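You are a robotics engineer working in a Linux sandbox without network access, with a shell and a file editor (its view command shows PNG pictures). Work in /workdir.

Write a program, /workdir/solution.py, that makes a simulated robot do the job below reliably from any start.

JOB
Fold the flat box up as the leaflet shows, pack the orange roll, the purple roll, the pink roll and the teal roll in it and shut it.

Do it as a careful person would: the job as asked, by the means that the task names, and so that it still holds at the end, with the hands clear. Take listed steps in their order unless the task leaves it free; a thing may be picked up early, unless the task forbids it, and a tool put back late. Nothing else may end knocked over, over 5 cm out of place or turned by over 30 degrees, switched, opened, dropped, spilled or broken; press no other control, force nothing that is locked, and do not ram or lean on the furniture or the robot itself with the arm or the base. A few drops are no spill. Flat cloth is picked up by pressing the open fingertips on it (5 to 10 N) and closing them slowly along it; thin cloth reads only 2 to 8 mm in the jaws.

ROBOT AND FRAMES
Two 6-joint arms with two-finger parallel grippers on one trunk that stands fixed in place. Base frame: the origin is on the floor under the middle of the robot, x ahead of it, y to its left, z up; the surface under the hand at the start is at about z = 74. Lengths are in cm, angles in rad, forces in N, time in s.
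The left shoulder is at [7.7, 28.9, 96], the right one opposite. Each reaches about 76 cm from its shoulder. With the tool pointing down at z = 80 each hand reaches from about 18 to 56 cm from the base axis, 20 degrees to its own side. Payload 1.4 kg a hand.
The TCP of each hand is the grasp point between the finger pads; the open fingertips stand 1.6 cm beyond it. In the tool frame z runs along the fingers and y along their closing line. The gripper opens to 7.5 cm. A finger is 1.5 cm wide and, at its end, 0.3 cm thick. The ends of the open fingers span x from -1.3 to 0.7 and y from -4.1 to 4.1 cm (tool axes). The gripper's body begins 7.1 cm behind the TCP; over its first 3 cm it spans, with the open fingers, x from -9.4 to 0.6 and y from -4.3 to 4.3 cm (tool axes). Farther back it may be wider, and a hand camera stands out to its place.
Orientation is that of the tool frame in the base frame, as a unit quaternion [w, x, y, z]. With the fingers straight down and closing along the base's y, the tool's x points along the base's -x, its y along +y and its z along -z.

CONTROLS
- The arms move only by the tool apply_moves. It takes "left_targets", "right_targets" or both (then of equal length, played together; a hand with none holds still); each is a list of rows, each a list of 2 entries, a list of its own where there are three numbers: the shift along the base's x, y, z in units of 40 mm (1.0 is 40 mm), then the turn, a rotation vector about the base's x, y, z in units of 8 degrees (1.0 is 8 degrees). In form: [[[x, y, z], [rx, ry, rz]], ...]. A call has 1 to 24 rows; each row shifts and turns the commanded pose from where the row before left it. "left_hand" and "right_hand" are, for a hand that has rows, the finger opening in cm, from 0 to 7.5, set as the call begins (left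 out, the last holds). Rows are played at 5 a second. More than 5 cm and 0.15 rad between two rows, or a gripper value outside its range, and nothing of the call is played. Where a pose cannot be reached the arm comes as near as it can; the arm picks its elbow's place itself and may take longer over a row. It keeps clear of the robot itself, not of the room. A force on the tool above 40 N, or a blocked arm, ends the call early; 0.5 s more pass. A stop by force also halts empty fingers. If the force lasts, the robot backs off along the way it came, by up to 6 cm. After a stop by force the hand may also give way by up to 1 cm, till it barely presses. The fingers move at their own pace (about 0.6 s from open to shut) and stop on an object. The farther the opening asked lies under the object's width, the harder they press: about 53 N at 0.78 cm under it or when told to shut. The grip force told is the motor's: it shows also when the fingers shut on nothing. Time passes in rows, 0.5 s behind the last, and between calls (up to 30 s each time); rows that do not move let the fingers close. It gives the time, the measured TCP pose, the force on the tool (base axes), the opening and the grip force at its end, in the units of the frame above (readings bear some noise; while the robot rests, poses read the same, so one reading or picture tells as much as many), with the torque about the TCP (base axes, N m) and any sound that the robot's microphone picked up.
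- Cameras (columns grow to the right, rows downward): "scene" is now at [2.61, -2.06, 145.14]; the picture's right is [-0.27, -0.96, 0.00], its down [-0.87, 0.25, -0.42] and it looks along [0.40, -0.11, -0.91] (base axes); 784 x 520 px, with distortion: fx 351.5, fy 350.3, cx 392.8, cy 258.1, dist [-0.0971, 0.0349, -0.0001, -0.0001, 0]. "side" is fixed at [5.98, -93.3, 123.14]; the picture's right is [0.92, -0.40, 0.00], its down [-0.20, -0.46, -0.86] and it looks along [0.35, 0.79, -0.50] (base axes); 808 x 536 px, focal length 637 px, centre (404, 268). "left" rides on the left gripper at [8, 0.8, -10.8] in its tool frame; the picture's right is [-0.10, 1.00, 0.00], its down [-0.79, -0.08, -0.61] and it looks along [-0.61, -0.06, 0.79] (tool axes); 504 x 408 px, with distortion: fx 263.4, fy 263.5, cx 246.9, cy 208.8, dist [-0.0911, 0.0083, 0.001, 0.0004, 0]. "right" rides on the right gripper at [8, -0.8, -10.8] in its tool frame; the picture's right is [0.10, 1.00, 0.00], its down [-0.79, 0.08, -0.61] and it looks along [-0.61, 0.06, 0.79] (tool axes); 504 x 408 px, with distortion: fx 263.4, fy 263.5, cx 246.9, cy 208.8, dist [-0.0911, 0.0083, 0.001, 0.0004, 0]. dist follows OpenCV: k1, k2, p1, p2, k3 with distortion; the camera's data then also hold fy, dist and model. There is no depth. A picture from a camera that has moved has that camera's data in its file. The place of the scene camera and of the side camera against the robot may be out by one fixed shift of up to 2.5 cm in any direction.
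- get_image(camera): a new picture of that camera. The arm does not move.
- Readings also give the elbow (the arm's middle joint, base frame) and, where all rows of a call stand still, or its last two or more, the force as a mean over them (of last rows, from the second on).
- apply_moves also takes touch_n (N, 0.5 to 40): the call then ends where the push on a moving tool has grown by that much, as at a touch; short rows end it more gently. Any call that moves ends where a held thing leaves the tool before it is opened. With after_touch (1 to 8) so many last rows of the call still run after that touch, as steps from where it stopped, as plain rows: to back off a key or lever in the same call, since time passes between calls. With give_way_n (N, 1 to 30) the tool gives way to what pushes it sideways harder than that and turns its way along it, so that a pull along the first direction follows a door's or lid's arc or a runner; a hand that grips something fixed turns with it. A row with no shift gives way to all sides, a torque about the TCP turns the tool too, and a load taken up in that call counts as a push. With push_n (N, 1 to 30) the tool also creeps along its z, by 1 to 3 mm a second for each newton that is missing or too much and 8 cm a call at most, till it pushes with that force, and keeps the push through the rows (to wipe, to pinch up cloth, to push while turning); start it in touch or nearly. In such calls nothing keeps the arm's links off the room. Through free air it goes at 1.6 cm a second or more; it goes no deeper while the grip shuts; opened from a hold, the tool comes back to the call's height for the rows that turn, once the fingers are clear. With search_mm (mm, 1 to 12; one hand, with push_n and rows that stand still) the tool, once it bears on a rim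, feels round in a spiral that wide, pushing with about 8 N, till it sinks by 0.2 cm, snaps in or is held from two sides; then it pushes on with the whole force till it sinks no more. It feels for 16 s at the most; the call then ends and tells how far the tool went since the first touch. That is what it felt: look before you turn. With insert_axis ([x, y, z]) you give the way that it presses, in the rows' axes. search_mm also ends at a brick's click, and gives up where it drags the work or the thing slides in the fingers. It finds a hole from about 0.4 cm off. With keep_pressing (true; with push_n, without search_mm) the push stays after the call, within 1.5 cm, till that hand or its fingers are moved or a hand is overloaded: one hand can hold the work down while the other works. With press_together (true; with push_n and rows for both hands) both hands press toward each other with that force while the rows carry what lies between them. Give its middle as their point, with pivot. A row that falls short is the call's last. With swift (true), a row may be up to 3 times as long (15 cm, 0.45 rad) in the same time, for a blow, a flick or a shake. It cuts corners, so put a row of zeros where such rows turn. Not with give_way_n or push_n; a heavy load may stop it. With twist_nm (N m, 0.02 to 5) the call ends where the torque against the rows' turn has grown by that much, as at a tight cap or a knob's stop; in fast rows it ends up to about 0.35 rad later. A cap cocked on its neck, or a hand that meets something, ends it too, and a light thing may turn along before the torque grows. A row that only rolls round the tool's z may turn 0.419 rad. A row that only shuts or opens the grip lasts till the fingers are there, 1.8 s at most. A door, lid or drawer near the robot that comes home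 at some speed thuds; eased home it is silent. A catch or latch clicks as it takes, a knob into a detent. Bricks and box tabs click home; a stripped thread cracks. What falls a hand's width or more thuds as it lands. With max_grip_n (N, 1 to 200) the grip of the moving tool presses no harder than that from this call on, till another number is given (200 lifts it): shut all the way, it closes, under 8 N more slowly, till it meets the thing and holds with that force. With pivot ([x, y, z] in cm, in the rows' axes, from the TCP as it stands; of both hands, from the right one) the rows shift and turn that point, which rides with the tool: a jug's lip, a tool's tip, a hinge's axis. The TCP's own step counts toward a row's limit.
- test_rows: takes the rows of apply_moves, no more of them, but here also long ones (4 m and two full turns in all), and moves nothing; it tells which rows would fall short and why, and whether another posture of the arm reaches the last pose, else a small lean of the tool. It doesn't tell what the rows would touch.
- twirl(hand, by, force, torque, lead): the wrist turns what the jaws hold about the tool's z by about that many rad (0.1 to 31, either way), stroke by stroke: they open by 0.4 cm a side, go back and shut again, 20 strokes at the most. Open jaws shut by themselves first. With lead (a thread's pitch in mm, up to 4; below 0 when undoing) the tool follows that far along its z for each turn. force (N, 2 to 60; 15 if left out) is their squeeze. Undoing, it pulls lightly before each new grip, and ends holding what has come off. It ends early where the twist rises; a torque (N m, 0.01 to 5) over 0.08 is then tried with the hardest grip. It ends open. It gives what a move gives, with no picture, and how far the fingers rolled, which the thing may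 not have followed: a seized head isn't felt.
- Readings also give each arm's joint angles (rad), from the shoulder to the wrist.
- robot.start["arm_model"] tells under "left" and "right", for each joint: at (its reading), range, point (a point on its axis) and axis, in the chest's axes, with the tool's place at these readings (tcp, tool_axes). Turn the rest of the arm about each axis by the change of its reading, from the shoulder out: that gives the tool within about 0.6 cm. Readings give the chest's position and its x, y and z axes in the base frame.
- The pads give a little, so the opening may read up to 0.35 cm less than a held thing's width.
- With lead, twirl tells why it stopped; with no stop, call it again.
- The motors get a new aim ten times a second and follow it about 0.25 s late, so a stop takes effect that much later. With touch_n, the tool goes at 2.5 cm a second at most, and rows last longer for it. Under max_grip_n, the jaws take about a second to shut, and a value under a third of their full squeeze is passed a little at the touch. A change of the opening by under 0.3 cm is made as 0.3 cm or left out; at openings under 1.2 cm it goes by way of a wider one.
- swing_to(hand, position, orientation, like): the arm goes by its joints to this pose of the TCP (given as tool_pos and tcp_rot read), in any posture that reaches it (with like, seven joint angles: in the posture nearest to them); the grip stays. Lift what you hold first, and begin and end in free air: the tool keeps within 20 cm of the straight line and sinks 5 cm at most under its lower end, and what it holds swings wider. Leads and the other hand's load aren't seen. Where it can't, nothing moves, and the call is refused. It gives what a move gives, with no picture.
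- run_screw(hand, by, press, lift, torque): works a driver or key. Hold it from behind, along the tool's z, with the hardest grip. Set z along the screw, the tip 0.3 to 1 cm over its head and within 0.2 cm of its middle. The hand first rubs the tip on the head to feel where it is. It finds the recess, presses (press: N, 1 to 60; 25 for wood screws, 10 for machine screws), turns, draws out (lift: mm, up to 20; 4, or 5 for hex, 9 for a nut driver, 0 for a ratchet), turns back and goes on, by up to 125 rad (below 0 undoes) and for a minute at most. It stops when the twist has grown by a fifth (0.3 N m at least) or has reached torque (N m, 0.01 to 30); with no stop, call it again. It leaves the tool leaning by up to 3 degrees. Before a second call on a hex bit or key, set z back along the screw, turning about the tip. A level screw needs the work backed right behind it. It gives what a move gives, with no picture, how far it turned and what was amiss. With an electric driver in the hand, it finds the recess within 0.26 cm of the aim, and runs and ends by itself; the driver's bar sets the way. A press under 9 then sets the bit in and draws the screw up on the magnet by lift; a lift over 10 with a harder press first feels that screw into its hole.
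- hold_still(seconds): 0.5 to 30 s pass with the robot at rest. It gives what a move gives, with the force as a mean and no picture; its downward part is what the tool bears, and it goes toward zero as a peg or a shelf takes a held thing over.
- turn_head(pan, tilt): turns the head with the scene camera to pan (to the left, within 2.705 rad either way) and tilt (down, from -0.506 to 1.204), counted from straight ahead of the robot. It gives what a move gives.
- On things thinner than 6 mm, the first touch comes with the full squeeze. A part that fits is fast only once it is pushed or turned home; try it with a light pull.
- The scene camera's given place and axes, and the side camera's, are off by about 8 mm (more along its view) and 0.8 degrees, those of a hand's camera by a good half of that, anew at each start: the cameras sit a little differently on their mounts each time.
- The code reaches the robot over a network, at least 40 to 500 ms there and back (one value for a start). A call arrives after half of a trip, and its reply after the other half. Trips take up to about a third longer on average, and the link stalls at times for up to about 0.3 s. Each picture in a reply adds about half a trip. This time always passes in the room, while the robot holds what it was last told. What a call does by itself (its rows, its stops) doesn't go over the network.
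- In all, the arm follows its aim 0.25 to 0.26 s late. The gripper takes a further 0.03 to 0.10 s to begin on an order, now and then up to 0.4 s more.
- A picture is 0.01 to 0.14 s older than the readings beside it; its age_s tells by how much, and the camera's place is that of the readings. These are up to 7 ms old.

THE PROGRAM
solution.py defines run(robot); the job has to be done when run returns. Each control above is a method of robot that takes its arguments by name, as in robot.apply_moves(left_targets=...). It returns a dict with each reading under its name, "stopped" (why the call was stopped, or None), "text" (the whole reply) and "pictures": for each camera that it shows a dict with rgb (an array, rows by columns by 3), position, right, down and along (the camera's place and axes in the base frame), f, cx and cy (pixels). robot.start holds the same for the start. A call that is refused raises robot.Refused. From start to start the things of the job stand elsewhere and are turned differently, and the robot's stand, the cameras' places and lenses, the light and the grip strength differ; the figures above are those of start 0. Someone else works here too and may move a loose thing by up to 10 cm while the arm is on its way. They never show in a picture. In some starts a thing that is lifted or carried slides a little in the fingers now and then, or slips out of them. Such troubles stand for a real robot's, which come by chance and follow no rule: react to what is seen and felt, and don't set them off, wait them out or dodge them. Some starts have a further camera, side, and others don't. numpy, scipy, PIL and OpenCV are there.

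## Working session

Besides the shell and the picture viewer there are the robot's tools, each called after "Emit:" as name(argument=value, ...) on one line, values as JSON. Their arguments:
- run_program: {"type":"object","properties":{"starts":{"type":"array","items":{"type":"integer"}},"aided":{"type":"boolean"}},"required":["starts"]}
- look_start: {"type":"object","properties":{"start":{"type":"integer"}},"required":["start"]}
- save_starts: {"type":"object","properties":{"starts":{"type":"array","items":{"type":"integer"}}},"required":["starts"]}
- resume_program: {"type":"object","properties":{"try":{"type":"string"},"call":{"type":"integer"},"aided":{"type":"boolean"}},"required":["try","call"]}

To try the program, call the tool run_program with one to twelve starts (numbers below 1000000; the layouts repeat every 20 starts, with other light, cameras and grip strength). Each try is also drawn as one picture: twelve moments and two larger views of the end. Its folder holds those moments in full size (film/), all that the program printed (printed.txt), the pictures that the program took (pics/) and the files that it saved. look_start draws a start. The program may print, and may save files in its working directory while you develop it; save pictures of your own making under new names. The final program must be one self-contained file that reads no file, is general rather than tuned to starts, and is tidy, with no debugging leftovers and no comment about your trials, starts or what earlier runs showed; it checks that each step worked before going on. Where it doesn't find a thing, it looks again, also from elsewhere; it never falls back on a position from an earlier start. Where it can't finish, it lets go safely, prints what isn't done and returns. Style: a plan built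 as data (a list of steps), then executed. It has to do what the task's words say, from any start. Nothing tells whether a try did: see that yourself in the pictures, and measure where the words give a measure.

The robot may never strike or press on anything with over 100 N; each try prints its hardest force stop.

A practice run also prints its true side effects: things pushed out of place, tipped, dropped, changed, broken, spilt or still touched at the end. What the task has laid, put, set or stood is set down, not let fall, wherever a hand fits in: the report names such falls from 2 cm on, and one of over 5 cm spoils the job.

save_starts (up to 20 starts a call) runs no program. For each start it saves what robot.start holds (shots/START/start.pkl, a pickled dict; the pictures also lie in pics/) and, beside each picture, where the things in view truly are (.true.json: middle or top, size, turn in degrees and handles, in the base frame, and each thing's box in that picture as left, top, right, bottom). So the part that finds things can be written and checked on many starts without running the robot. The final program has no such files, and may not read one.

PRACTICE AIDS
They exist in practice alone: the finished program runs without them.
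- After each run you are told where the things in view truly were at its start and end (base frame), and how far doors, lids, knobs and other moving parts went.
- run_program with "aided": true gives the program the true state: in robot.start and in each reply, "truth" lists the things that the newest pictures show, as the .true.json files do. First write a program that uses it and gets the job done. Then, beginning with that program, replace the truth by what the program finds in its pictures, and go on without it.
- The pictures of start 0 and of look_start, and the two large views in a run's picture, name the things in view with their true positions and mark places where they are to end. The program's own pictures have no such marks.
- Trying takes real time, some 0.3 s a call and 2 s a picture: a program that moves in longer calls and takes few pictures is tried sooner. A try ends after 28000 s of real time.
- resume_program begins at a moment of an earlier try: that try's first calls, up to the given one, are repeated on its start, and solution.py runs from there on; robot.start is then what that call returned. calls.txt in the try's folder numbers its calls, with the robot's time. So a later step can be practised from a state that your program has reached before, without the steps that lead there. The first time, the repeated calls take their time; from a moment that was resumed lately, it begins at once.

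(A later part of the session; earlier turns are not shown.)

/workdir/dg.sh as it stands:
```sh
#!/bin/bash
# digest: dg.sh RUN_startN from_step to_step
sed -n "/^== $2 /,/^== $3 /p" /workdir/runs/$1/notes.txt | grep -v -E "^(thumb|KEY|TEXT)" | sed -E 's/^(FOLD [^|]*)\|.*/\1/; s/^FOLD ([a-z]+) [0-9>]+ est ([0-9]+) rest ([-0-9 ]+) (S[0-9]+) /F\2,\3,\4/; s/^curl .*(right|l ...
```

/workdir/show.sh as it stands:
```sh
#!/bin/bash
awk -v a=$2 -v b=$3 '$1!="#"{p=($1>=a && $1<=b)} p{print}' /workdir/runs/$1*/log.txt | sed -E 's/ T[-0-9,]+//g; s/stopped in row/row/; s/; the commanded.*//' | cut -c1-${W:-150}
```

```bash
cd /workdir && ./show.sh 109_start8 757 816; echo; ./show.sh 109_start11 694 771
```

```text
758 take_edge:1259 L6 e-0.4,0.2,-0.3 r0,1,0 F-5,0,2 o3.2g0 | 
759 settle:806 L2 e0.3,0.0,0.2 r0,-1,0 F-1,1,-2 o3.2g0 | 
760 settle:806 L2 e0.3,0.0,0.3 r0,-1,0 F-1,0,-2 o3.2g0 | 
761 settle:806 L2 e0.2,-0.1,0.1 r0,0,0 F-5,0,0 o3.2g0 | 
762 land:810 L5 e-0.1,0.2,0.3 r0,1,0 F-3,2,6 o3.1g0 | 
763 take_edge:1269 L5 e0.3,-0.5,1.2 r-2,-1,0 F-4,2,1 o0.2g55 | wt44 iw18
764 take_edge:1269 L5 e0.3,-0.1,0.4 r-1,-1,0 F-1,2,0 o0.2g56 | fw3 iw17
765 take_edge:1269 L4 e0.3,0.5,-0.1 r1,-1,0 F0,2,-2 o0.2g56 | fw7 iw16
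766 bend:1527 L3 e0.3,0.6,-0.1 r1,-1,0 F1,6,0 o0.2g56 | 
767 bend:1527 L5 e0.2,0.5,0.1 r1,-1,0 F-3,7,0 o0.2g56 | fw11 wt51
768 bend:1527 L5 e-0.1,0.3,-0.2 r1,0,-1 F-8,6,3 o0.2g56 | fw10 wt63
769 bend:1527 L5 e-0.1,0.1,-0.2 r0,0,-1 F-7,6,3 o0.2g56 | wt74
770 bend:1527 L5 e-0.3,0.2,-0.3 r1,1,0 F-9,8,2 o0.2g56 | wt86 iw15
771 bend:1527 L5 e-0.2,0.1,-0.3 r0,1,0 F-6,8,2 o0.2g56 | fw7 wt99
772 bend:1527 L3 e-0.1,0.0,-0.3 r0,0,0 F-5,7,2 o0.2g56 | 
773 bend:1527 L11 e0.6,0.6,0.1 r2,-1,0 F7,1,-4 o0.2g56 | fw12 wt59 iw6
774 bend:1527 L5 e-0.1,0.1,0.0 r0,0,-1 F-5,3,-4 o0.2g56 | fw30 wt52 iw3
775 bend:1527 L5 e-0.4,-0.5,0.3 r0,1,-1 F-10,4,-3 o0.2g56 | fs85 fw54 wt38 iw1
776 bend:1527 L5 e-0.4,-0.6,0.2 r0,1,-1 F-11,6,-2 o0.2g56 | ffe86 fw67 wt33 iw0
777 bend:1527 L9 e0.6,0.4,0.3 r1,-2,0 F8,1,-1 o0.2g56 | ffe83 fw27 wt49 iw4
778 raise_front:1539 L4 e0.4,-0.1,0.3 r0,-1,0 F4,0,-1 o4.0g0 | 
779 raise_front:1540 L5 e0.4,-0.4,0.1 r0,-1,0 F0,-1,-2 o4.0g0 | 
# 779 done 479s cpu 52 fw27/23 wt49/53 iw4/1 B40,-24,-38 d1.4,1.4,0.2
# == 11 roll the inner wall in and lock its tabs call 779
# roll left -1.5 -30 1
780 travel:885 L10 e-0.1,0.1,-0.3 r0,1,0 F0,-1,2 o7.4g0 | 
# look left 197/269 -0.7,0.0,0.1 0.0,0.0,0.8 [107, 102]
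782 roll_front:1574 L7 e-0.4,0.2,0.2 r0,1,0 F-7,1,2 o7.4g0 | 
783 settle:806 L2 e0.1,0.2,0.2 r0,0,0 F-7,2,4 o7.4g0 | 
784 settle:806 L2 e0.7,-0.2,0.4 r0,-2,0 F6,1,-1 o7.4g0 | 
785 settle:806 L2 e0.7,0.0,0.4 r0,-2,0 F5,1,-2 o7.4g0 | 
786 settle:806 L2 e0.7,0.0,0.5 r0,-2,0 F7,0,-1 o7.4g0 | 
# [ 47.    3.  -49.    7.4  -4.   20. ] 0 0
787 go:1585 L5 e-0.4,-0.6,-0.6 r0,0,-1 F5,3,-2 o7.4g1 | fw39
# [ 66.    3.  -54.    7.4  -5.   20. ] 0 0
788 go:1585 L3 e-0.6,-0.4,-1.6 r2,1,0 F1,4,0 o7.5g2 | fw41
# [ 85.    2.9 -58.    7.4  -5.5  20. ] 0 0
789 go:1585 L3 e-0.6,0.0,-2.3 r3,2,1 F0,6,1 o7.5g2 | fw38
# [ 88.    2.7 -66.    6.6  -4.   14. ] 0 0
790 go:1585 L3 e-0.9,0.1,-2.1 r2,3,1 F-3,7,1 o6.6g2 | 
# [ 89.    2.7 -66.    5.8  -4.   14. ] 0 0
791 go:1585 L2 e-1.1,0.0,-2.1 r1,4,1 F-6,6,2 o5.8g2 |  B39.5,-23.7,-37.0
# [ 90.    2.7 -66.    5.   -4.   14. ] 0 0
792 go:1585 L2 e-1.3,-0.1,-2.1 r1,4,0 F-8,6,2 o5.0g1 | 
# [ 90.    2.7 -64.    4.3  -4.   14. ] 0 0
793 go:1585 L2 e-1.1,0.0,-1.8 r0,3,0 F-2,5,-2 o4.4g2 | fw33 iw5
# [ 90.    2.7 -52.    3.7  -3.   12. ] 0 0
# STOP 794 row 3 (left hand): the held thing left the tool
794 go:1585 L4 e-1.3,0.0,-2.0 r-3,3,0 F1,0,0 o3.6g1 | fw37 wt44 iw4
795 recover:783 R3 e-0.4,0.0,0.0 r0,1,0 F-1,-1,13 o0.0g31 | 
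796 recover:783 R3 e-0.3,0.2,0.0 r0,1,0 F-2,-3,26 o0.0g30 d6/0.20/0.16 | 
797 go:1585 L4 e-1.1,0.1,-1.9 r-1,3,0 F0,3,-5 o3.6g2 | fw39
# [ 89.    2.7 -38.    3.5  -2.   12. ] 0 0
798 go:1585 L5 e-1.2,-0.1,-1.8 r-1,4,0 F-2,2,-4 o3.6g1 | fw48
# [ 88.    2.7 -26.    3.4  -1.   12. ] 0 0
799 go:1585 L4 e-1.2,0.0,-1.8 r-1,3,0 F-2,1,-3 o3.6g1 | fs84 fw56
# [ 88.    2.7 -16.    3.2   0.   10. ] 0 0
800 go:1585 L4 e-1.2,1.1,-1.5 r1,3,1 F-7,3,-1 o3.3g1 | fw54
# [88.   2.2 -5.   3.   0.   8. ] 0 0
801 go:1585 L4 e-1.2,1.6,-1.0 r1,3,1 F-9,3,-1 o3.0g1 | 
# [89.   2.1  0.   2.9 -1.   8. ] 0 0.0
802 go:1585 L3 e-1.0,1.6,-0.7 r1,3,1 F-9,5,0 o3.0g1 | fw58 wt45
# [89.   2.1  0.   2.5 -1.   8. ] 0 -1.4
803 go:1585 L2 e-0.2,1.2,-0.2 r1,1,1 F4,0,-1 o2.5g2 | fw60
# [89.   2.1  0.   2.1 -1.   8. ] 0 -1.8
804 go:1585 L2 e0.0,1.1,-0.1 r1,1,1 F6,0,-2 o2.1g1 | ffe84 nfe87 fw63
# [89.   2.1  0.   1.7 -1.   8. ] 0 -2.0
805 go:1585 L2 e0.0,1.0,0.1 r1,1,1 F5,1,-2 o1.5g2 | ns85 nfe86 fw67 wt42 iw3
# [89.    2.1   0.    1.35 -1.    8.  ] 0 -1.7
806 go:1585 L2 e0.0,0.8,0.1 r1,1,1 F4,0,-3 o1.3g2 | fs83 wt40 iw2
# [90.   2.1  0.   1.  -1.   8. ] 0 4
807 go:1585 L6 e0.2,-0.1,0.5 r-2,0,0 F8,0,4 o0.2g23 | ffe89 nfe89 fw88 wt6 iw-2
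# [90.    2.1   4.    1.13 -1.   28.  ] 0 4
808 go:1585 L3 e-0.5,-0.1,0.1 r-2,1,0 F-1,2,7 o0.2g23 | ffe92 nfe92 fw91
# [90.    2.1   8.    1.27 -1.   48.  ] 0 4
809 go:1585 L3 e-0.6,-0.2,0.0 r-3,2,1 F-4,2,6 o0.3g25 | fs82 ns83 ffe121 nfe130 fw93 wt8
# [90.   2.1 12.   1.4 -1.  68. ] 0 4
810 go:1585 L3 e-0.1,-0.7,0.4 r-3,1,1 F5,-1,7 o0.3g25 | fs74 ns78 ffe131 nfe146 fw98
811 roll_front:1617 L4 e-0.3,0.2,-0.3 r1,1,0 F-1,1,5 o3.0g1 | ffe83 nfe107 fw67 wt33 iw2
812 roll_front:1618 L3 e-0.2,0.3,-0.2 r1,1,0 F-1,0,2 o3.0g1 | 
813 rise:820 L7 e-0.2,0.4,-0.2 r0,1,0 F2,0,-1 o3.0g0 | nfe90 fw56
814 let_go:1389 R5 e-0.4,0.1,0.0 r0,2,0 F-1,-2,6 o0.0g30 | 
815 rise:820 R5 e0.2,0.3,-0.1 r1,0,0 F-1,0,-2 o0.0g31 | 
# look left 97/232 0.7,4.7,0.0 -0.2,0.1,-2.3 [-5, 10, 1, 16]
# FAILED the box is not seen where it should be
# 816 failed fs74/89 ns79/89 ffe83/89 fw56/89 wt34/89 iw2/89 B39,-24,-37 d0.7,1.3,2.0

694 land:810 L5 e0.2,0.1,0.4 r0,-1,0 F-5,3,3 o3.1g0 | 
695 land:816 L2 e0.2,0.1,0.7 r0,-1,0 F-6,4,5 o3.1g0 | 
696 land:816 L2 e0.4,0.1,1.0 r0,-1,0 F-5,3,6 o3.1g0 | 
697 take_edge:1269 L6 e1.0,-1.2,0.6 r-2,-2,0 F3,-2,-3 o0.2g53 | fw7 wt40 iw15 B34.1,-23.1,-25.0
698 take_edge:1269 L5 e1.0,-0.7,-0.1 r-1,-2,1 F3,-2,-5 o0.2g53 | fw12 wt38 iw14
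699 take_edge:1269 L5 e0.9,-0.2,-0.7 r0,-2,1 F3,-2,-7 o0.2g53 | fw15 iw13
700 bend:1527 L3 e0.9,0.0,-0.7 r0,-2,1 F2,4,-4 o0.2g53 | fw16
701 bend:1527 L4 e0.6,-0.2,-0.4 r-1,-1,0 F-2,6,-1 o0.2g53 | fw27 wt37 iw9
702 bend:1527 L4 e0.7,-0.2,-0.1 r-1,-2,0 F-2,7,1 o0.2g53 | fw32 wt39
703 bend:1527 L4 e0.7,-0.2,0.0 r-2,-1,0 F-3,7,1 o0.2g53 | fw35 wt42 iw11
704 bend:1527 L4 e1.0,-0.2,0.3 r-1,-2,0 F-3,9,2 o0.2g53 | fw40 wt44 iw12
705 bend:1527 L4 e1.2,-0.4,0.6 r-2,-3,0 F-1,8,4 o0.2g53 | fw43 wt47 iw13
706 bend:1527 L3 e1.3,-0.3,0.5 r-1,-3,0 F1,7,5 o0.2g53 | fw41 wt49 iw14
707 bend:1527 L8 e1.3,-0.5,0.4 r0,-3,1 F6,-3,-5 o0.2g53 | fw39 wt28 iw8
708 bend:1527 L5 e0.3,-0.8,-0.4 r-2,-1,0 F-4,4,-6 o0.2g53 | fw57 wt20 iw4 B34.0,-23.0,-24.0
709 bend:1527 L5 e0.3,-0.8,-0.9 r-2,-1,0 F-5,5,-8 o0.2g53 | fs81 ffe85 fw69 wt18 iw3
710 bend:1527 L5 e0.8,-0.8,-0.9 r-3,-1,0 F-3,7,-6 o0.2g53 | ffe87 fw78 wt16
711 bend:1527 L11 e0.8,-0.3,-0.3 r0,-2,1 F6,-3,-3 o0.2g53 | ffe83 fw40 wt23 iw6
712 raise_front:1539 L4 e0.6,-0.3,-0.5 r0,-1,1 F0,-1,0 o4.0g0 | fw38
713 raise_front:1540 L5 e0.5,-0.3,0.2 r0,-2,0 F-1,1,-2 o4.0g0 | 
# 713 done 393s cpu 60 fw38/23 wt23/44 iw6/1 B34,-23,-24 d1.6,1.7,3.3
# == 11 roll the inner wall in and lock its tabs call 713
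# roll left 0 -30 1
714 let_go:1389 R5 e0.1,0.5,0.1 r0,-1,1 F0,1,0 o0.0g16 | 
715 rise:820 R5 e0.5,0.7,0.2 r0,-1,1 F-1,0,-2 o0.0g16 | 
# brace right [-0.  -4.   0.3] [ 0.3  0.5 -0.8]
716 travel:885 L24 e0.0,0.4,0.1 r1,0,0 F2,1,2 o7.4g0 | 
717 travel:885 R10 e0.0,0.1,-0.1 r-1,0,0 F3,0,-1 o0.0g16 | 
718 land:810 R10 e0.0,0.1,0.2 r0,0,0 F1,0,2 o0.0g16 | 
719 land:816 R2 e0.0,0.1,0.2 r0,0,0 F1,1,2 o0.0g16 | 
720 land:816 R2 e-0.1,0.3,0.5 r1,0,0 F-2,0,5 o0.0g16 | 
721 land:816 R2 e0.0,0.6,0.8 r2,0,0 F-2,-1,6 o0.0g15 |  B34.1,-22.7,-24.0
722 brace:1376 R3 e-0.2,0.1,-0.1 r0,1,0 F1,0,1 o0.0g16 | 
723 brace:1376 R3 e-0.2,0.1,-0.1 r0,0,0 F2,2,7 o0.0g16 | 
724 brace:1376 R3 e-0.3,0.1,-0.2 r-1,0,0 F2,3,11 o0.0g15 | 
725 brace:1376 R3 e-0.2,0.1,-0.2 r-1,0,0 F2,0,13 o0.0g16 d7/0.28/0.21 | 
726 brace:1376 R2 e-0.2,0.1,-0.2 r-1,0,0 F2,1,15 o0.0g16 d7/0.32/0.24 | 
727 brace:1376 R1 e-0.2,0.1,-0.2 r-1,0,0 F2,1,17 o0.0g15 d7/0.32/0.24 | 
728 travel:885 L23 e-0.6,0.0,-0.5 r1,0,0 F-4,0,0 o7.4g0 | 
# look left 153/228 0.4,0.8,0.0 0.2,-0.2,-0.3 [87, 80]
730 roll_front:1574 L8 e-0.1,0.7,0.2 r1,0,0 F-6,5,6 o7.4g0 | 
731 settle:806 L2 e0.3,0.4,0.2 r1,-1,0 F-9,7,8 o7.4g0 | 
732 settle:806 L2 e0.5,0.1,0.3 r0,-1,0 F-7,6,8 o7.4g0 | 
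733 settle:806 L2 e0.5,-0.3,0.3 r0,-1,-1 F-5,4,6 o7.4g0 | fw34 wt30 iw8
734 settle:806 L2 e0.7,-0.2,0.5 r0,-2,0 F3,2,1 o7.4g0 | 
# [ 47.    3.  -49.    7.4  -4.   20. ] 0 0
735 go:1585 L5 e0.6,0.2,-0.7 r2,-2,0 F5,3,-3 o7.5g1 | fw47 wt24 iw7
# [ 66.    3.  -54.    7.4  -5.   20. ] 0 0
736 go:1585 L3 e0.5,0.7,-1.6 r4,-1,1 F1,6,1 o7.5g3 | wt25
# [ 85.    2.9 -58.    7.4  -5.5  20. ] 0 0
737 go:1585 L3 e0.4,1.3,-2.2 r4,0,2 F0,9,3 o7.5g3 | 
# [ 85.    2.9 -58.    7.4  -5.5  20. ] 1 0
738 go:1585 L2 e0.4,1.3,-2.2 r4,0,2 F0,10,2 o7.5g3 | 
# [ 85.    2.9 -58.    7.4  -5.5  20. ] 2 0
739 go:1585 L2 e0.5,1.4,-2.2 r4,0,2 F0,13,2 o7.5g3 d7/0.24/0.18 |  B33.8,-22.9,-24.0
# [ 88.    2.7 -66.    6.6  -4.   14. ] 2 0
740 go:1585 L3 e0.2,1.4,-1.9 r3,1,2 F-2,13,4 o6.6g2 | fw45
# [ 88.    2.7 -66.    6.6  -4.   14. ] 2 0
741 go:1585 L2 e0.2,1.3,-1.8 r3,1,1 F-2,12,6 o6.6g2 | 
# [ 88.    2.7 -66.    6.6  -4.   14. ] 2 0
742 go:1585 L2 e0.3,1.3,-1.8 r3,1,2 F-2,13,4 o6.6g2 | 
# [ 89.    2.7 -66.    5.8  -4.   14. ] 2 0
743 go:1585 L2 e0.1,1.3,-1.8 r3,1,2 F-4,13,5 o5.9g2 |  B33.7,-23.0,-23.0
# [ 89.    2.7 -66.    5.8  -4.   14. ] 2 0
744 go:1585 L2 e0.1,1.2,-1.8 r3,1,1 F-3,12,5 o5.9g2 | 
# [ 89.    2.7 -66.    5.8  -4.   14. ] 2 0
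745 go:1585 L2 e0.1,1.2,-1.8 r3,1,2 F-3,12,4 o5.9g2 | 
# [ 90.    2.7 -66.    5.   -4.   14. ] 2 0
746 go:1585 L2 e0.1,1.3,-1.8 r3,1,2 F-4,14,5 o5.0g2 | 
# [ 90.    2.7 -66.    5.   -4.   14. ] 2 0
747 go:1585 L2 e0.1,1.2,-1.8 r3,1,1 F-4,12,4 o5.0g2 | 
# [ 90.    2.7 -66.    5.   -4.   14. ] 2 0
748 go:1585 L2 e0.0,1.2,-1.8 r3,1,1 F-4,12,4 o5.0g2 | 
# [ 90.    2.7 -64.    4.3  -4.   14. ] 2 0
749 go:1585 L2 e-0.1,1.3,-1.9 r2,1,1 F-4,13,0 o4.3g2 d7/0.17/0.07 | 
# [ 90.    2.7 -64.    4.3  -4.   14. ] 2 0
750 go:1585 L2 e-0.1,1.2,-1.9 r2,1,1 F-4,12,0 o4.3g2 d7/0.17/0.07 | 
# [ 90.    2.7 -64.    4.3  -4.   14. ] 2 0
751 go:1585 L2 e0.0,1.3,-1.9 r2,1,1 F-3,13,-1 o4.3g3 d7/0.17/0.07 | 
# [ 90.    2.7 -52.    3.7  -3.   12. ] 2 0
752 go:1585 L4 e-0.1,1.3,-2.1 r3,1,1 F-2,11,-2 o3.8g3 d7/0.17/0.09 | fw51
# [ 89.    2.7 -38.    3.5  -2.   12. ] 2 0
753 go:1585 L5 e0.1,0.9,-1.9 r3,0,0 F1,7,-3 o3.6g4 d7/0.17/0.08 | fw61 wt30 iw8
# [ 88.    2.7 -26.    3.4  -1.   12. ] 2 0
754 go:1585 L4 e-0.2,1.0,-2.2 r3,0,0 F-3,9,-1 o3.6g3 | fs80 ffe85 fw72 wt32
# [ 88.    2.7 -16.    3.2   0.   10. ] 2 0
755 go:1585 L4 e0.0,0.8,-2.0 r2,0,0 F-2,7,0 o3.4g11 | ffe87 fw81
# [88.   2.2 -5.   3.   0.   8. ] 2 0
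756 go:1585 L4 e0.0,0.8,-1.5 r2,0,0 F-3,8,0 o3.3g30 | ffe93 nfe91 fw90
# [89.   2.1  0.   2.9 -1.   8. ] 0 0.0
757 go:1585 L3 e0.3,0.7,-1.2 r2,0,-1 F-3,7,2 o3.3g29 | ns83 ffe108 nfe125 fw93 wt34 iw9
# [89.   2.1  0.   2.5 -1.   8. ] 0 -2.0
758 go:1585 L2 e0.8,0.1,-0.8 r1,-1,-1 F8,-1,-2 o3.3g52 | ffe106 nfe123
# [89.   2.1  0.   2.1 -1.   8. ] 0 -2.0
759 go:1585 L2 e0.7,-0.1,-0.8 r1,-1,-1 F8,-1,-2 o3.3g52 | ffe103 nfe115 B33.5,-23.1,-22.0
# [89.   2.1  0.   1.7 -1.   8. ] 0 -2.0
760 go:1585 L2 e0.5,-0.2,-0.8 r1,-1,-1 F4,-1,-3 o3.3g52 | ffe97 nfe102 fw92
# [89.    2.1   0.    1.35 -1.    8.  ] 0 -2.0
761 go:1585 L2 e0.6,-0.4,-0.8 r1,-1,-1 F7,-2,-3 o3.3g52 | nfe101
# [90.   2.1  0.   1.  -1.   8. ] 0 4
762 go:1585 L6 e0.6,-0.5,-0.8 r0,-2,-1 F6,-2,1 o3.3g22 | ffe95 nfe94 iw10
# [90.    2.1   4.    1.13 -1.   28.  ] 0 4
763 go:1585 L3 e0.5,-0.2,-0.9 r1,-1,-1 F0,5,8 o3.2g19 | fs79 ns82 ffe114 nfe130 fw94
# [90.    2.1   8.    1.27 -1.   48.  ] 0 4
764 go:1585 L3 e0.4,-0.1,-0.9 r1,0,-1 F-2,6,7 o3.1g19 | fs78 ffe122 nfe140 fw95 wt36
# [90.   2.1 12.   1.4 -1.  68. ] 0 4
765 go:1585 L3 e0.5,0.3,-0.7 r2,-1,-1 F0,4,6 o2.9g19 | fs77 ns80 ffe100 nfe103 fw92 wt40 iw13
766 roll_front:1617 L4 e0.5,0.4,-0.6 r3,-2,-1 F0,4,6 o3.1g1 | ffe93 nfe91 fw88 wt42 iw14
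767 roll_front:1618 L3 e0.5,0.3,-0.5 r3,-2,0 F1,2,4 o3.1g1 | 
768 rise:820 L7 e-0.2,0.0,-1.2 r3,-1,-1 F0,0,-2 o3.1g0 | ffe84 nfe88 fw71 wt25 iw7
769 let_go:1389 R5 e-0.3,0.0,0.2 r-1,1,0 F0,0,2 o0.0g16 | ffe83 fw61 B32.9,-24.4,-22.0
770 rise:820 R5 e0.9,0.1,0.2 r0,-2,0 F0,1,-2 o0.0g15 | 
# look left 62/136 -0.7,2.0,-0.1 0.1,0.1,-1.5 [0, 14, -6, 11]
# FAILED the box is not seen where it should be
# 771 failed fs77/89 ns80/89 ffe83/89 fw60/89 wt25/89 iw7/89 B33,-24,-22 d0.7,1.0,5.0
```

```bash
cd /workdir && for s in 12 4 9 14 2 6; do echo "--- $s"; ./dg.sh 109_start$s 10 12; done; for s in 12 4 9 14 2 6; do echo "--- $s"; grep -E " go:15" runs/109_start$s/log.txt | head -8 | sed -E 's/ T[-0-9,]+//; s/ go:[0-9]+ L[0-9]+//; s/ r[-0-9,]+//; s/ o[0-9.]+g[0-9]+//; s/^[0-9]+ //' | tr '\n' ';'; echo; done
```

```text
--- 12

== 10 call 490;F10,11 -0,S13;F11,18 -1,S8;F13,20 -1,S10;F15,22 1,S6;room 0.5 0.89 [ 34.5 -20. -15. ];slide;raise left 0 -30 1 25 1.2;brace right [ 0. -6. 0.3] [ 0.3 0.7 -0.7];651 done 288s cpu 35 fw23/23 wt41/50 iw8/1 B36,-20,-14 d0.8,0.5,-0.8;
== 11 call 651;roll left -1.5 -20 1;STOP 674 2 (left hand): the held thing left the tool;HEARD 683 click, click;689 rolled fs88/89 ns88/89 ffe90/89 fw89/89 wt80/89 iw99/89 B35,-20,-14 d0.7,0.5,-0.2;713 pressed wt90/89 iw89/89 B35,-20,-14 d0.2,0.0,-0.3;713 done 122s cpu 19 B35,-20,-14 d0.2,0.0,-0.3;
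== 12 call 713;
--- 4

== 10 call 524;F8,5 -0,S13;F9,10 2,S8;F11,13 3,S10;F13,17 3,S6;F14,18 4,S18;room 0.64 1 [ 37.5 -14. -15. ];slide;raise left -3 -20 1 30 1.2;brace right [ 0. -6. 0.3] [ 0.3 0.7 -0.7];715 done 349s cpu 30 fw33/23 wt30/53 iw9/1 B38,-15,-11 d0.2,0.1,-0.9;
== 11 call 715;roll left -1.5 -10 1;STOP 738 2 (left hand): the held thing left the tool;HEARD 749 click, click;755 rolled fs89/89 ns89/89 ffe90/89 fw89/89 wt79/89 iw100/89 B36,-15,-11 d-0.1,-0.1,-0.4;778 pressed wt91/89 iw88/89 B36,-15,-11 d-0.2,-0.4,-0.3;778 done 138s cpu 20 B36,-15,-11 d-0.2,-0.4,-0.3;
== 12 call 778;
--- 9

== 10 call 543;F9,10 -1,S13;F11,12 1,S8;F13,21 -0,S10;F14,25 1,S6;room 0.67 1 [ 37.5 -14. -15. ];slide;raise left -1.5 -20 1 30 1.2;brace right [ 0. -6. 0.3] [ 0.3 0.7 -0.7];692 done 305s cpu 33 fw16/23 wt57/53 B37,-14,-11 d-0.4,0.8,0.7;
== 11 call 692;roll left -1.5 -10 1;STOP 715 2 (left hand): the held thing left the tool;STOP 719 2 (left hand): the held thing left the tool;STOP 723 2 (left hand): the held thing left the tool;737 rolled fs83/85 ns84/85 ffe83/89 fw52/52 wt60/54 iw47/63 B37,-14,-11 d-1.1,1.0,1.1;roll left -1.5 -10 1;brace right [-0. -4. 0.3] [ 0.4 0.3 -0.9];781 rolled iw55/63 B37,-14,-11 d-0.9,1.1,1.2;roll left -1.5 -10 1;brace right [ 0. -4. 0.3] [ 0.4 0.3 -0.9];STOP 816 2 (left hand): the held thing left the tool;HEARD 824 click, click;830 rolled fs88/89 ns88/89 ffe90/89 fw89/89 wt80/89 iw99/89 B38,-14,-11 d-0.7,1.2,1.0;STOP 847 2 (right hand): the arm was blocked (hand on something outside);FAILED 2 (right hand): the arm was blocked (hand on something outside);847 failed wt95/89 iw85/89 B38,-14,-11 d-0.5,1.1,0.4;879 pressed B38,-14,-11 d-0.7,0.9,0.4;879 done 449s cpu 81 B38,-14,-11 d-0.7,0.9,0.4;
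== 12 call 879;
--- 14

== 10 call 504;F10,11 -0,S13;F12,19 -1,S8;F14,29 1,S10;F16,29 1,S6;room 0.52 0.89 [ 37.5 -20. -20. ];slide;raise left 1.5 -30 1 20 1.3;brace right [0. 0. 0.3] [ 0.2 0.7 -0.7];643 done 344s cpu 47 fw34/23 wt36/47 iw3/1 B38,-21,-16 d0.8,0.4,-0.7;
== 11 call 643;roll left 0 -30 1;STOP 665 4 (left hand): the held thing left the tool;STOP 670 2 (left hand): the held thing left the tool;STOP 674 2 (left hand): the held thing left the tool;STOP 678 2 (left hand): the held thing left the tool;STOP 682 2 (left hand): the held thing left the tool;HEARD 689 click, click;FAILED UNSEEN;695 failed fs88/89 ns88/89 ffe90/89 fw89/89 wt80/89 iw99/89 B38,-21,-16 d0.9,0.6,-0.6;721 pressed wt91/89 iw88/89 B38,-21,-16 d0.3,0.3,0.3;721 done 201s cpu 29 B38,-21,-16 d0.3,0.3,0.3;
== 12 call 721;
--- 2

== 10 call 479;F0,0 -0,S13;F0,0 0,S25;F3,1 -1,S20;F19,17 -0,S8;room 0.66 1 [ 37.5 -14. -15. ];slide;raise left 0 -20 1 30 1.6;brace right [ 0. -6. 0.3] [ 0.2 0.7 -0.7];STOP 617 4 (left hand): the held thing left the tool;636 done 302s cpu 30 fw23/23 wt45/53 iw6/1 B39,-14,-12 d1.4,0.9,1.2;
== 11 call 636;roll left -1.5 -10 1;STOP 666 2 (left hand): the held thing left the tool;682 rolled ffe84/89 fw52/52 wt56/54 iw34/63 B40,-14,-12 d1.4,0.6,1.5;roll left -1.5 -10 1;brace right [-0. -4. 0.3] [ 0.4 0.3 -0.9];STOP 718 2 (left hand): the held thing left the tool;733 rolled fs86/89 ns86/89 fw52/89 wt57/89 iw37/89 B40,-14,-12 d0.2,-1.0,0.7;STOP 752 2 (right hand): the arm was blocked (hand on something outside);FAILED 2 (right hand): the arm was blocked (hand on something outside);752 failed fs91/89 ns90/89 ffe87/89 fw45/89 wt78/89 iw45/89 B40,-14,-12 d0.5,-1.3,0.7;780 pressed fs86/85 ns86/85 ffe83/89 fw50/52 wt57/54 iw37/63 B41,-13,-13 d1.3,0.3,1.2;roll left 0 -10 1;brace right [-3.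 -2. 0.3] [ 0.1 0.6 -0.8];STOP 811 2 (left hand): the held thing left the tool;STOP 815 2 (left hand): the held thing left the tool;830 rolled fw52/52 B41,-12,-14 d1.1,0.8,0.5;roll left -1.5 -10 1;brace right [ 0. -4. 0.3] [ 0.4 0.4 -0.9];876 rolled fs86/89 ns86/89 fw53/89 wt57/89 iw43/89 B41,-12,-13 d0.6,-1.3,1.0;899 pressed fs86/85 ns86/85 fw49/52 wt57/54 iw43/63 B41,-12,-13 d1.0,0.2,0.8;roll left -1.5 -10 1;brace right [-0. -4. 0.3] [ 0.4 0.3 -0.9];943 rolled fs86/89 ns86/89 fw53/89 wt57/89 iw45/89 B41,-12,-12 d0.6,-1.2,1.4;966 pressed fs86/85 ns86/85 fw48/52 wt57/54 iw45/63 B41,-12,-12 d0.9,0.2,1.1;FAILED the tabs do not go into their slots;966 failed B41,-12,-12 d0.9,0.2,1.1;roll left 0 -10 1;brace right [-0. -4. 0.3] [ 0.4 0.3 -0.9];1015 rolled fw53/52 B41,-12,-12 d1.0,0.7,1.2;roll left -1.5 -10 1;brace right [ 0. -4. 0.3] [ 0.4 0.3 -0.9];STOP 1051 2 (left hand): the held thing left the tool;1066 rolled fs86/89 ns86/89 fw53/89 wt57/89 iw49/89 B42,-12,-12 d0.6,-1.1,0.8;FAILED right hand out of reach, approached as far as the arm can: row 5 (row 5: joint 4 at its end (1 is at the shoulder); short b;1086 failed fw50/89 B42,-12,-12 d0.6,-1.2,0.6;1113 pressed fs86/85 ns86/85 fw46/52 wt57/54 iw49/63 B42,-12,-12 d0.8,0.0,0.5;roll left 0 -10 1;brace right [ 0. -4. 0.3] [ 0.4 0.3 -0.9];STOP 1151 2 (left hand): the held thing left the tool;STOP 1156 2 (left hand): the held thing left the tool;HEARD 1164 click, click;1170 rolled fs88/89 ns88/89 ffe90/89 fw89/89 wt80/89 iw99/89 B42,-12,-11 d0.7,1.1,1.2;STOP 1189 2 (right hand): the arm was blocked (hand on something outside);FAILED 2 (right hand): the arm was blocked (hand on something outside);1189 failed wt95/89 iw84/89 B42,-12,-11 d0.9,0.6,0.7;1220 pressed B42,-12,-11 d0.9,0.6,1.0;1220 done 1253s cpu 199 B42,-12,-11 d0.9,0.6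,1.0;
== 12 call 1220;
--- 6

== 10 call 464;F7,7 -1,S13;F9,9 1,S8;F11,13 -1,S10;F13,19 -1,S6;F14,19 -0,S18;room -0.0 0.89 [ 37.5 -20. -20. ];slide;slide;raise left 1.5 -30 1 20 1.2;brace right [0. 0. 0.3] [ 0.1 0.7 -0.7];644 done 371s cpu 51 fs81/83 fw25/23 wt44/47 iw4/1 B38,-21,-18 d0.7,0.0,-2.1;
== 11 call 644;roll left -3 -20 1;678 rolled ns82/85 ffe80/89 fw55/52 wt36/54 iw4/63 B38,-21,-17 d0.1,0.2,-0.6;roll left 0 -30 1;brace right [ 0. -4. 0.3] [ 0.3 0.4 -0.9];729 rolled fs88/89 ns88/89 ffe90/89 fw89/89 wt78/89 iw100/89 B38,-21,-17 d0.1,0.3,-0.8;HEARD 745 click, click;754 pressed wt90/89 iw89/89 B38,-21,-17 d0.5,0.0,0.0;754 done 261s cpu 37 B38,-21,-17 d0.5,0.0,0.0;
== 12 call 754;
--- 12
e0.1,-0.2,-0.5 F4,1,-4 | fw39;e0.0,0.2,-0.8 F0,5,1 | fw48;e0.1,0.6,-0.9 F0,6,1 | fs83 ffe83 fw60;e0.1,0.4,-0.7 F1,6,0 | ffe85 fw66;e0.1,0.2,-0.6 F1,5,1 | fw69;e-0.1,-0.4,0.0 F0,4,2 | ffe92 nfe90 fw89;e0.0,-0.4,0.4 F0,5,3 | ffe94 nfe92 fw91;e0.0,-0.4,0.6 F-1,6,2 | nfe94;
--- 4
e0.4,0.0,-0.6 F4,2,-3 | fw44;e0.2,0.2,-1.1 F1,4,-1 | fs83 ffe83 fw59;e0.3,0.5,-1.0 F1,5,1 | ffe88 fw81;e0.2,0.4,-0.9 F0,6,-1 | nfe88 fw83;e0.2,0.2,-0.7 F0,7,0 | ffe91 nfe90 fw89;e0.5,0.3,-0.5 F2,7,1 | ffe93 nfe95 fw91 B38.1,-15.1,-10.0;e0.4,0.2,-0.1 F0,6,2 | ;e0.3,0.2,-0.2 F-1,7,2 | ffe95 nfe98 B38.0,-15.2,-9.0;
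--- 9
e0.1,0.3,-0.7 F4,3,-3 | fw29;e-0.1,0.2,-0.8 F0,5,0 | fw41;e-0.1,0.4,-1.2 F0,6,1 | fw46;e-0.1,0.3,-1.1 F0,6,0 | fw52;e-0.1,-0.1,-0.4 F1,6,1 | fs82 ffe85 fw68;e-0.2,-0.3,-0.3 F-1,4,2 | fw72;e-0.2,-0.4,-0.2 F-1,4,2 | ffe86 fw75;e-0.2,-0.3,-0.3 F-1,4,-4 | fw77;
--- 14
e-0.2,-0.4,-0.5 F5,0,-4 | fw45;e-0.4,0.1,-1.0 F0,4,-1 | fw56;e-0.3,0.5,-0.9 F-2,8,2 | ffe88 fw78;e-0.2,0.5,-0.8 F0,7,2 | fw79;e-0.2,0.4,-0.8 F1,7,1 | fw82;e-0.3,0.3,-0.3 F-2,9,4 | ffe92 fw91;e-0.2,0.3,-0.3 F-1,8,1 | ;e-0.1,0.2,0.0 F-2,8,3 | fs85 ffe93;
--- 2
e0.1,-0.3,-0.6 F4,2,-3 | fw39;e0.0,0.1,-1.2 F1,4,-1 | fw45;e0.0,0.3,-0.8 F0,6,0 | fs84 ffe85 fw66;e0.3,-0.2,-0.3 F0,4,1 | ffe88 fw84;e0.3,-0.3,0.2 F0,3,2 | ffe92 nfe90 fw90;e0.2,-0.4,0.3 F-2,4,2 | ffe93 nfe92 fw91;e0.3,-0.3,0.6 F-1,4,-1 | ;e0.5,-0.3,0.5 F0,4,-2 | nfe94;
--- 6
e-0.5,-0.9,-0.7 F4,1,-3 | fw42;e-0.6,-0.3,-1.3 F0,3,0 | fs81 fw47;e-0.4,0.3,-1.7 F0,6,1 | ffe79 fw51;e-0.4,0.1,-2.2 F0,4,0 | fs80 ffe78 fw39 B38.3,-21.0,-17.0;e-0.6,0.1,-2.2 F0,4,0 | ;e-0.8,0.0,-2.2 F-2,4,1 | fw37;e-0.9,0.0,-2.4 F-2,4,-6 | fw34;e-0.8,0.0,-2.3 F0,1,-6 | fw40;
```

```bash
cd /workdir && f() { ./show.sh $1 $2 $3 | grep -v -E "recover|STOP|settle|travel|rise|let_go" | awk '/^# \[/{s=$0; gsub(/\. /," ",s); gsub(/ +/," ",s); next} {print $0, s; s=""}' | sed -E 's/ go:[0-9]+ L[0-9]+//; s/ r[-0-9,]+//; s/# \[ ?/[/; s/ d[0-9]+\/[0-9./]+//'; }; echo 9; f 109_start9 708 734; echo 2; f 109_start2 652 679; echo 2b; f 109_start2 1140 1167; echo 12; f 109_start12 666 686
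```

```text
9
708 e-0.1,-0.8,0.6 F-2,3,3 o3.4g0 |  
709 e-0.1,-0.7,0.2 F-3,3,5 o3.4g1 | fs89 ns89 nfe100 wt86 iw8 [88 2.7 -16 3.2 0 10 ] 0.4 3.8
710 e-0.2,-0.6,0.9 F-5,4,7 o3.0g0 | fs92 ns92 ffe100 nfe98 wt95 iw12 [88 2.2 -5 3 0 8 ] 0.4 3.8
711 e-0.1,-0.7,0.9 F-2,3,9 o3.0g0 | iw13 [88 2.2 -5 3 0 8 ] 0.4 6.3
712 e0.0,-0.7,0.7 F-3,3,12 o3.0g0 | ffe98 nfe97 iw21 [88 2.2 -5 3 0 8 ] 0.4 8.8
713 e-0.2,-0.8,-1.5 F2,-2,5 o3.0g1 | ffe94 nfe94 wt99 iw48 [88 2.2 -5 3 0 8 ] 0.4 11.0
714 e-0.6,-0.5,-1.0 F-5,3,-2 o2.7g3 | ffe92 nfe92 wt98 iw50 [89 2.1 0 2.9 -1 8 ] 0 0.0
715 e-0.2,-0.6,-0.8 F0,-1,0 o2.3g5 | ffe90 nfe91 fw90 iw55 [89 2.1 0 2.5 -1 8 ] 0 -2.0
718 e0.0,-0.6,-0.5 F1,-2,-4 o2.3g4 |  B37.0,-14.0,-11.0,0.2 
719 e-0.1,-0.6,0.3 F1,0,0 o2.2g3 | fs88 ns88 fw87 wt81 iw69 [89 2.1 0 2.1 -1 8 ] 0 -2.0
722 e-0.4,-0.3,0.2 F-6,4,-1 o2.1g2 |  
723 e0.0,-0.6,0.3 F0,-1,0 o1.6g4 | fw88 wt87 iw74 [89 2.1 0 1.7 -1 8 ] 0 -1.7
726 e0.3,-0.7,0.3 F4,-2,2 o1.6g4 |  
727 e0.3,-0.9,0.3 F5,-3,-1 o1.5g16 | wt85 iw78 [89 2.1 0 1.35 -1 8 ] 0 -1.0
728 e0.3,-1.0,0.4 F3,-4,4 o1.4g19 | wt83 iw80 [90 2.1 0 1 -1 8 ] 0 4
729 e-0.4,-0.9,0.3 F-5,4,6 o1.4g19 | ffe91 fw90 wt80 iw83 [90 2.1 4 1.13 -1 28 ] 0 4
730 e-0.4,-1.0,0.4 F-5,4,7 o1.5g22 | nfe91 wt79 iw84 [90 2.1 8 1.27 -1 48 ] 0 4
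731 e-0.3,-1.0,0.6 F-3,4,7 o1.6g22 | ffe93 nfe93 [90 2.1 12 1.4 -1 68 ] 0 4
732 roll_front:1617 L4 e-0.1,-1.0,-0.6 F-2,0,3 o3.0g0 | ffe89 nfe89 fw88 wt86 iw74 
733 roll_front:1618 L3 e-0.2,-0.9,-0.5 F-3,1,1 o3.0g1 |  
2
652 e0.4,-0.2,0.0 F1,2,0 o3.4g1 | fs85 ffe96 nfe95 fw91 wt66 iw10 
653 e0.2,-0.2,0.1 F-3,3,2 o3.4g0 | wt72 iw12 [88 2.7 -26 3.4 -1 12 ] 0 2.5
654 e0.1,0.0,0.3 F-4,3,4 o3.1g1 | fs87 ns87 fw90 wt80 iw14 [88 2.7 -16 3.2 0 10 ] 0 2.5
655 e0.0,0.0,1.1 F-4,5,6 o3.1g1 | fs88 ffe98 nfe97 fw91 wt82 iw18 [88 2.2 -5 3 0 8 ] 0 2.5
656 e0.0,0.2,0.2 F-4,3,7 o3.1g0 | fs91 ns91 ffe94 nfe95 wt98 iw20 [88 2.2 -5 3 0 8 ] 0 5.0
657 e0.0,-0.1,0.6 F-5,4,5 o2.8g1 |  [89 2.1 0 2.9 -1 8 ] 0 2.5
658 e0.0,-0.1,0.6 F-4,5,6 o2.8g1 | nfe94 [89 2.1 0 2.9 -1 8 ] 0 3.7
659 e0.2,-0.3,0.6 F-1,3,7 o2.8g0 | ffe93 [89 2.1 0 2.9 -1 8 ] 0 5.0
660 e0.7,-0.7,0.9 F4,-3,6 o2.6g6 | iw23 [89 2.1 0 2.5 -1 8 ] 0 6.1
661 e0.6,-0.6,0.8 F4,-1,6 o2.6g6 | ffe92 nfe92 [89 2.1 0 2.5 -1 8 ] 0 7.9
662 e0.3,-0.4,0.5 F1,0,8 o2.5g1 | wt99 iw29 [89 2.1 0 2.5 -1 8 ] 0 9.5
663 e0.6,-0.5,0.6 F3,-2,9 o2.0g3 | ffe91 nfe91 iw42 [89 2.1 0 2.1 -1 8 ] 0 10.5
664 e0.5,-0.4,0.5 F1,-1,10 o2.0g3 | iw43 [89 2.1 0 2.1 -1 8 ] 0 11.7
665 e0.7,-0.4,0.5 F3,-1,11 o2.0g4 | nfe90 iw44 [89 2.1 0 2.1 -1 8 ] 0 12.7
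666 e0.4,-0.2,0.2 F0,1,1 o1.7g6 | iw54 [89 2.1 0 1.7 -1 8 ] 0 13.7
670 e0.3,-0.4,0.3 F-3,2,18 o1.7g9 |  
671 e0.8,-0.9,0.5 F4,-2,15 o1.6g25 | ffe90 fw90 wt97 iw57 [89 2.1 0 1.35 -1 8 ] 0 14.3
672 e0.6,-0.8,0.4 F2,0,14 o1.6g25 |  [89 2.1 0 1.35 -1 8 ] 0 15.0
673 e0.3,-0.6,0.0 F-1,2,1 o1.6g24 |  [90 2.1 0 1 -1 8 ] 0 4
674 e0.2,-0.7,0.0 F-1,2,6 o1.7g25 | ns90 wt94 iw61 [90 2.1 4 1.13 -1 28 ] 0 4
675 e0.0,-0.5,0.1 F-3,5,5 o1.8g26 |  [90 2.1 8 1.27 -1 48 ] 0 4
676 e-0.1,-0.5,0.2 F-4,4,7 o1.9g24 | fs90 wt93 iw62 [90 2.1 12 1.4 -1 68 ] 0 4
677 roll_front:1617 L4 e0.0,-0.7,-0.5 F-2,1,3 o3.0g1 | fw88 wt95 iw56 
678 roll_front:1618 L3 e0.0,-0.5,-0.4 F-3,2,2 o3.0g1 |  
2b
1140 e-0.7,-0.7,0.7 F-2,3,2 o5.0g1 |  
1141 e-0.8,-0.8,1.0 F-2,3,-1 o4.3g0 |  [90 2.7 -64 4.3 -4 14 ] 0 0
1142 e-0.5,-0.7,0.5 F-1,2,-2 o3.7g0 | ffe92 nfe92 fw89 [90 2.7 -52 3.7 -3 12 ] 0 0
1143 e-0.3,-0.5,0.3 F1,2,0 o3.7g1 | ffe89 nfe90 fw86 [90 2.7 -52 3.7 -3 12 ] 0 1.6
1144 e-0.6,-0.2,-0.7 F0,1,-2 o3.4g0 | ffe87 fw75 wt61 iw51 [89 2.7 -38 3.5 -2 12 ] 0 2.6
1145 e-0.8,-0.1,-0.3 F-4,3,3 o3.4g0 | ffe89 [88 2.7 -26 3.4 -1 12 ] 0 2.6
1146 e-0.9,0.0,0.0 F-6,4,4 o3.4g0 | ffe91 nfe92 fw78 iw52 [88 2.7 -16 3.2 0 10 ] 0 2.6
1147 e-0.9,-0.3,-0.2 F-6,3,2 o3.0g1 | fs88 ns88 ffe89 nfe89 fw84 wt71 iw64 [88 2.2 -5 3 0 8 ] 0 2.6
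1148 e-0.9,-0.4,-0.1 F-6,4,1 o2.9g2 | ns87 fw86 wt74 [89 2.1 0 2.9 -1 8 ] 0 1.3
1149 e0.0,-0.9,0.1 F6,-3,0 o2.4g1 | ffe91 nfe91 fw89 wt76 iw68 [89 2.1 0 2.5 -1 8 ] 0 1.2
1150 e-0.1,-0.7,0.1 F3,-2,-1 o2.1g3 | ns88 ffe92 wt78 iw72 [89 2.1 0 2.1 -1 8 ] 0 1.5
1151 e-0.3,-0.6,0.0 F0,0,0 o1.6g3 | fw90 wt83 iw78 [89 2.1 0 1.7 -1 8 ] 0 1.7
1155 e-0.7,-0.2,-0.1 F-7,4,0 o1.6g4 |  
1156 e-0.3,-0.5,0.1 F0,1,0 o1.2g5 | ffe89 nfe89 fw89 wt73 iw98 [89 2.1 0 1.35 -1 8 ] 0 1.4
1160 e-0.1,-0.5,0.0 F2,-2,2 o1.2g5 |  
1161 e0.2,-0.6,0.2 F6,-4,5 o0.9g30 | fw90 wt69 iw111 [90 2.1 0 1 -1 8 ] 0 4
1162 e-0.7,-0.4,-0.1 F-5,4,6 o0.9g30 | wt71 iw109 [90 2.1 4 1.13 -1 28 ] 0 4
1163 e-0.8,-0.4,-0.1 F-6,5,5 o1.0g25 | wt77 iw104 [90 2.1 8 1.27 -1 48 ] 0 4
# HEARD 1164 click, click [90 2.1 12 1.4 -1 68 ] 0 4
1164 e-0.6,-0.5,-0.1 F-3,3,6 o1.1g25 | wt80 iw100 
1165 roll_front:1617 L4 e-0.3,-0.2,-1.3 F-1,1,0 o3.0g0 | iw99 
1166 roll_front:1618 L3 e-0.1,-0.2,-1.2 F3,-3,0 o3.0g0 |  
12
666 e0.4,-0.4,0.3 F0,4,2 o3.4g1 | ffe98 wt60 iw11 
667 e0.1,-0.4,0.1 F-3,5,4 o3.4g0 | fs85 ffe99 wt70 iw16 [88 2.7 -26 3.4 -1 12 ] 0.9 3.0
668 e0.1,-0.3,0.4 F-4,5,6 o3.1g0 | fs86 nfe100 wt74 iw18 [88 2.7 -16 3.2 0 10 ] 0.9 3.0
669 e0.1,-0.4,0.3 F-4,5,6 o3.1g0 |  [88 2.7 -16 3.2 0 10 ] 0.9 4.2
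670 e0.0,-0.4,1.3 F-4,5,11 o3.1g0 | iw27 [88 2.2 -5 3 0 8 ] 0.9 5.2
671 e-0.1,-0.5,-0.8 F-1,2,6 o3.1g0 | fs91 ns91 ffe94 nfe94 wt98 iw39 [88 2.2 -5 3 0 8 ] 0.9 7.7
672 e-0.3,-0.4,-0.8 F-3,4,3 o2.9g2 | ffe93 iw46 [89 2.1 0 2.9 -1 8 ] 0 3.9
673 e0.2,-0.6,-0.6 F3,-3,-1 o2.5g4 | ffe92 nfe92 iw51 [89 2.1 0 2.5 -1 8 ] 0 2.2
674 e0.1,-0.2,-0.4 F0,1,0 o1.9g3 | fs88 ns88 ffe90 nfe90 fw89 wt79 iw82 [89 2.1 0 2.1 -1 8 ] 0 1.0
677 e0.3,-0.5,-0.3 F4,-4,-2 o2.1g2 |  
678 e0.4,-0.6,-0.2 F5,-3,-2 o1.6g9 | fw90 wt79 iw85 [89 2.1 0 1.7 -1 8 ] 0 0.5
679 e0.5,-0.7,-0.2 F4,-4,0 o1.5g14 | wt75 iw92 [89 2.1 0 1.35 -1 8 ] 0 0.0
680 e0.4,-0.5,-0.3 F3,-3,3 o0.9g32 | wt69 iw110 [90 2.1 0 1 -1 8 ] 0 4
681 e-0.3,-0.1,-0.5 F-5,7,3 o0.9g32 | wt71 [90 2.1 4 1.13 -1 28 ] 0 4
682 e-0.3,-0.1,-0.5 F-3,6,4 o1.1g26 | wt76 iw104 [90 2.1 8 1.27 -1 48 ] 0 4
# HEARD 683 click, click [90 2.1 12 1.4 -1 68 ] 0 4
683 e-0.2,-0.2,-0.5 F-1,3,4 o1.2g24 | fw91 wt80 iw100 
684 roll_front:1617 L4 e-0.9,0.6,-1.3 F-4,5,1 o3.0g0 | fw89 iw99 
685 roll_front:1618 L3 e-0.4,0.1,-1.1 F0,0,0 o3.0g0 |  
```

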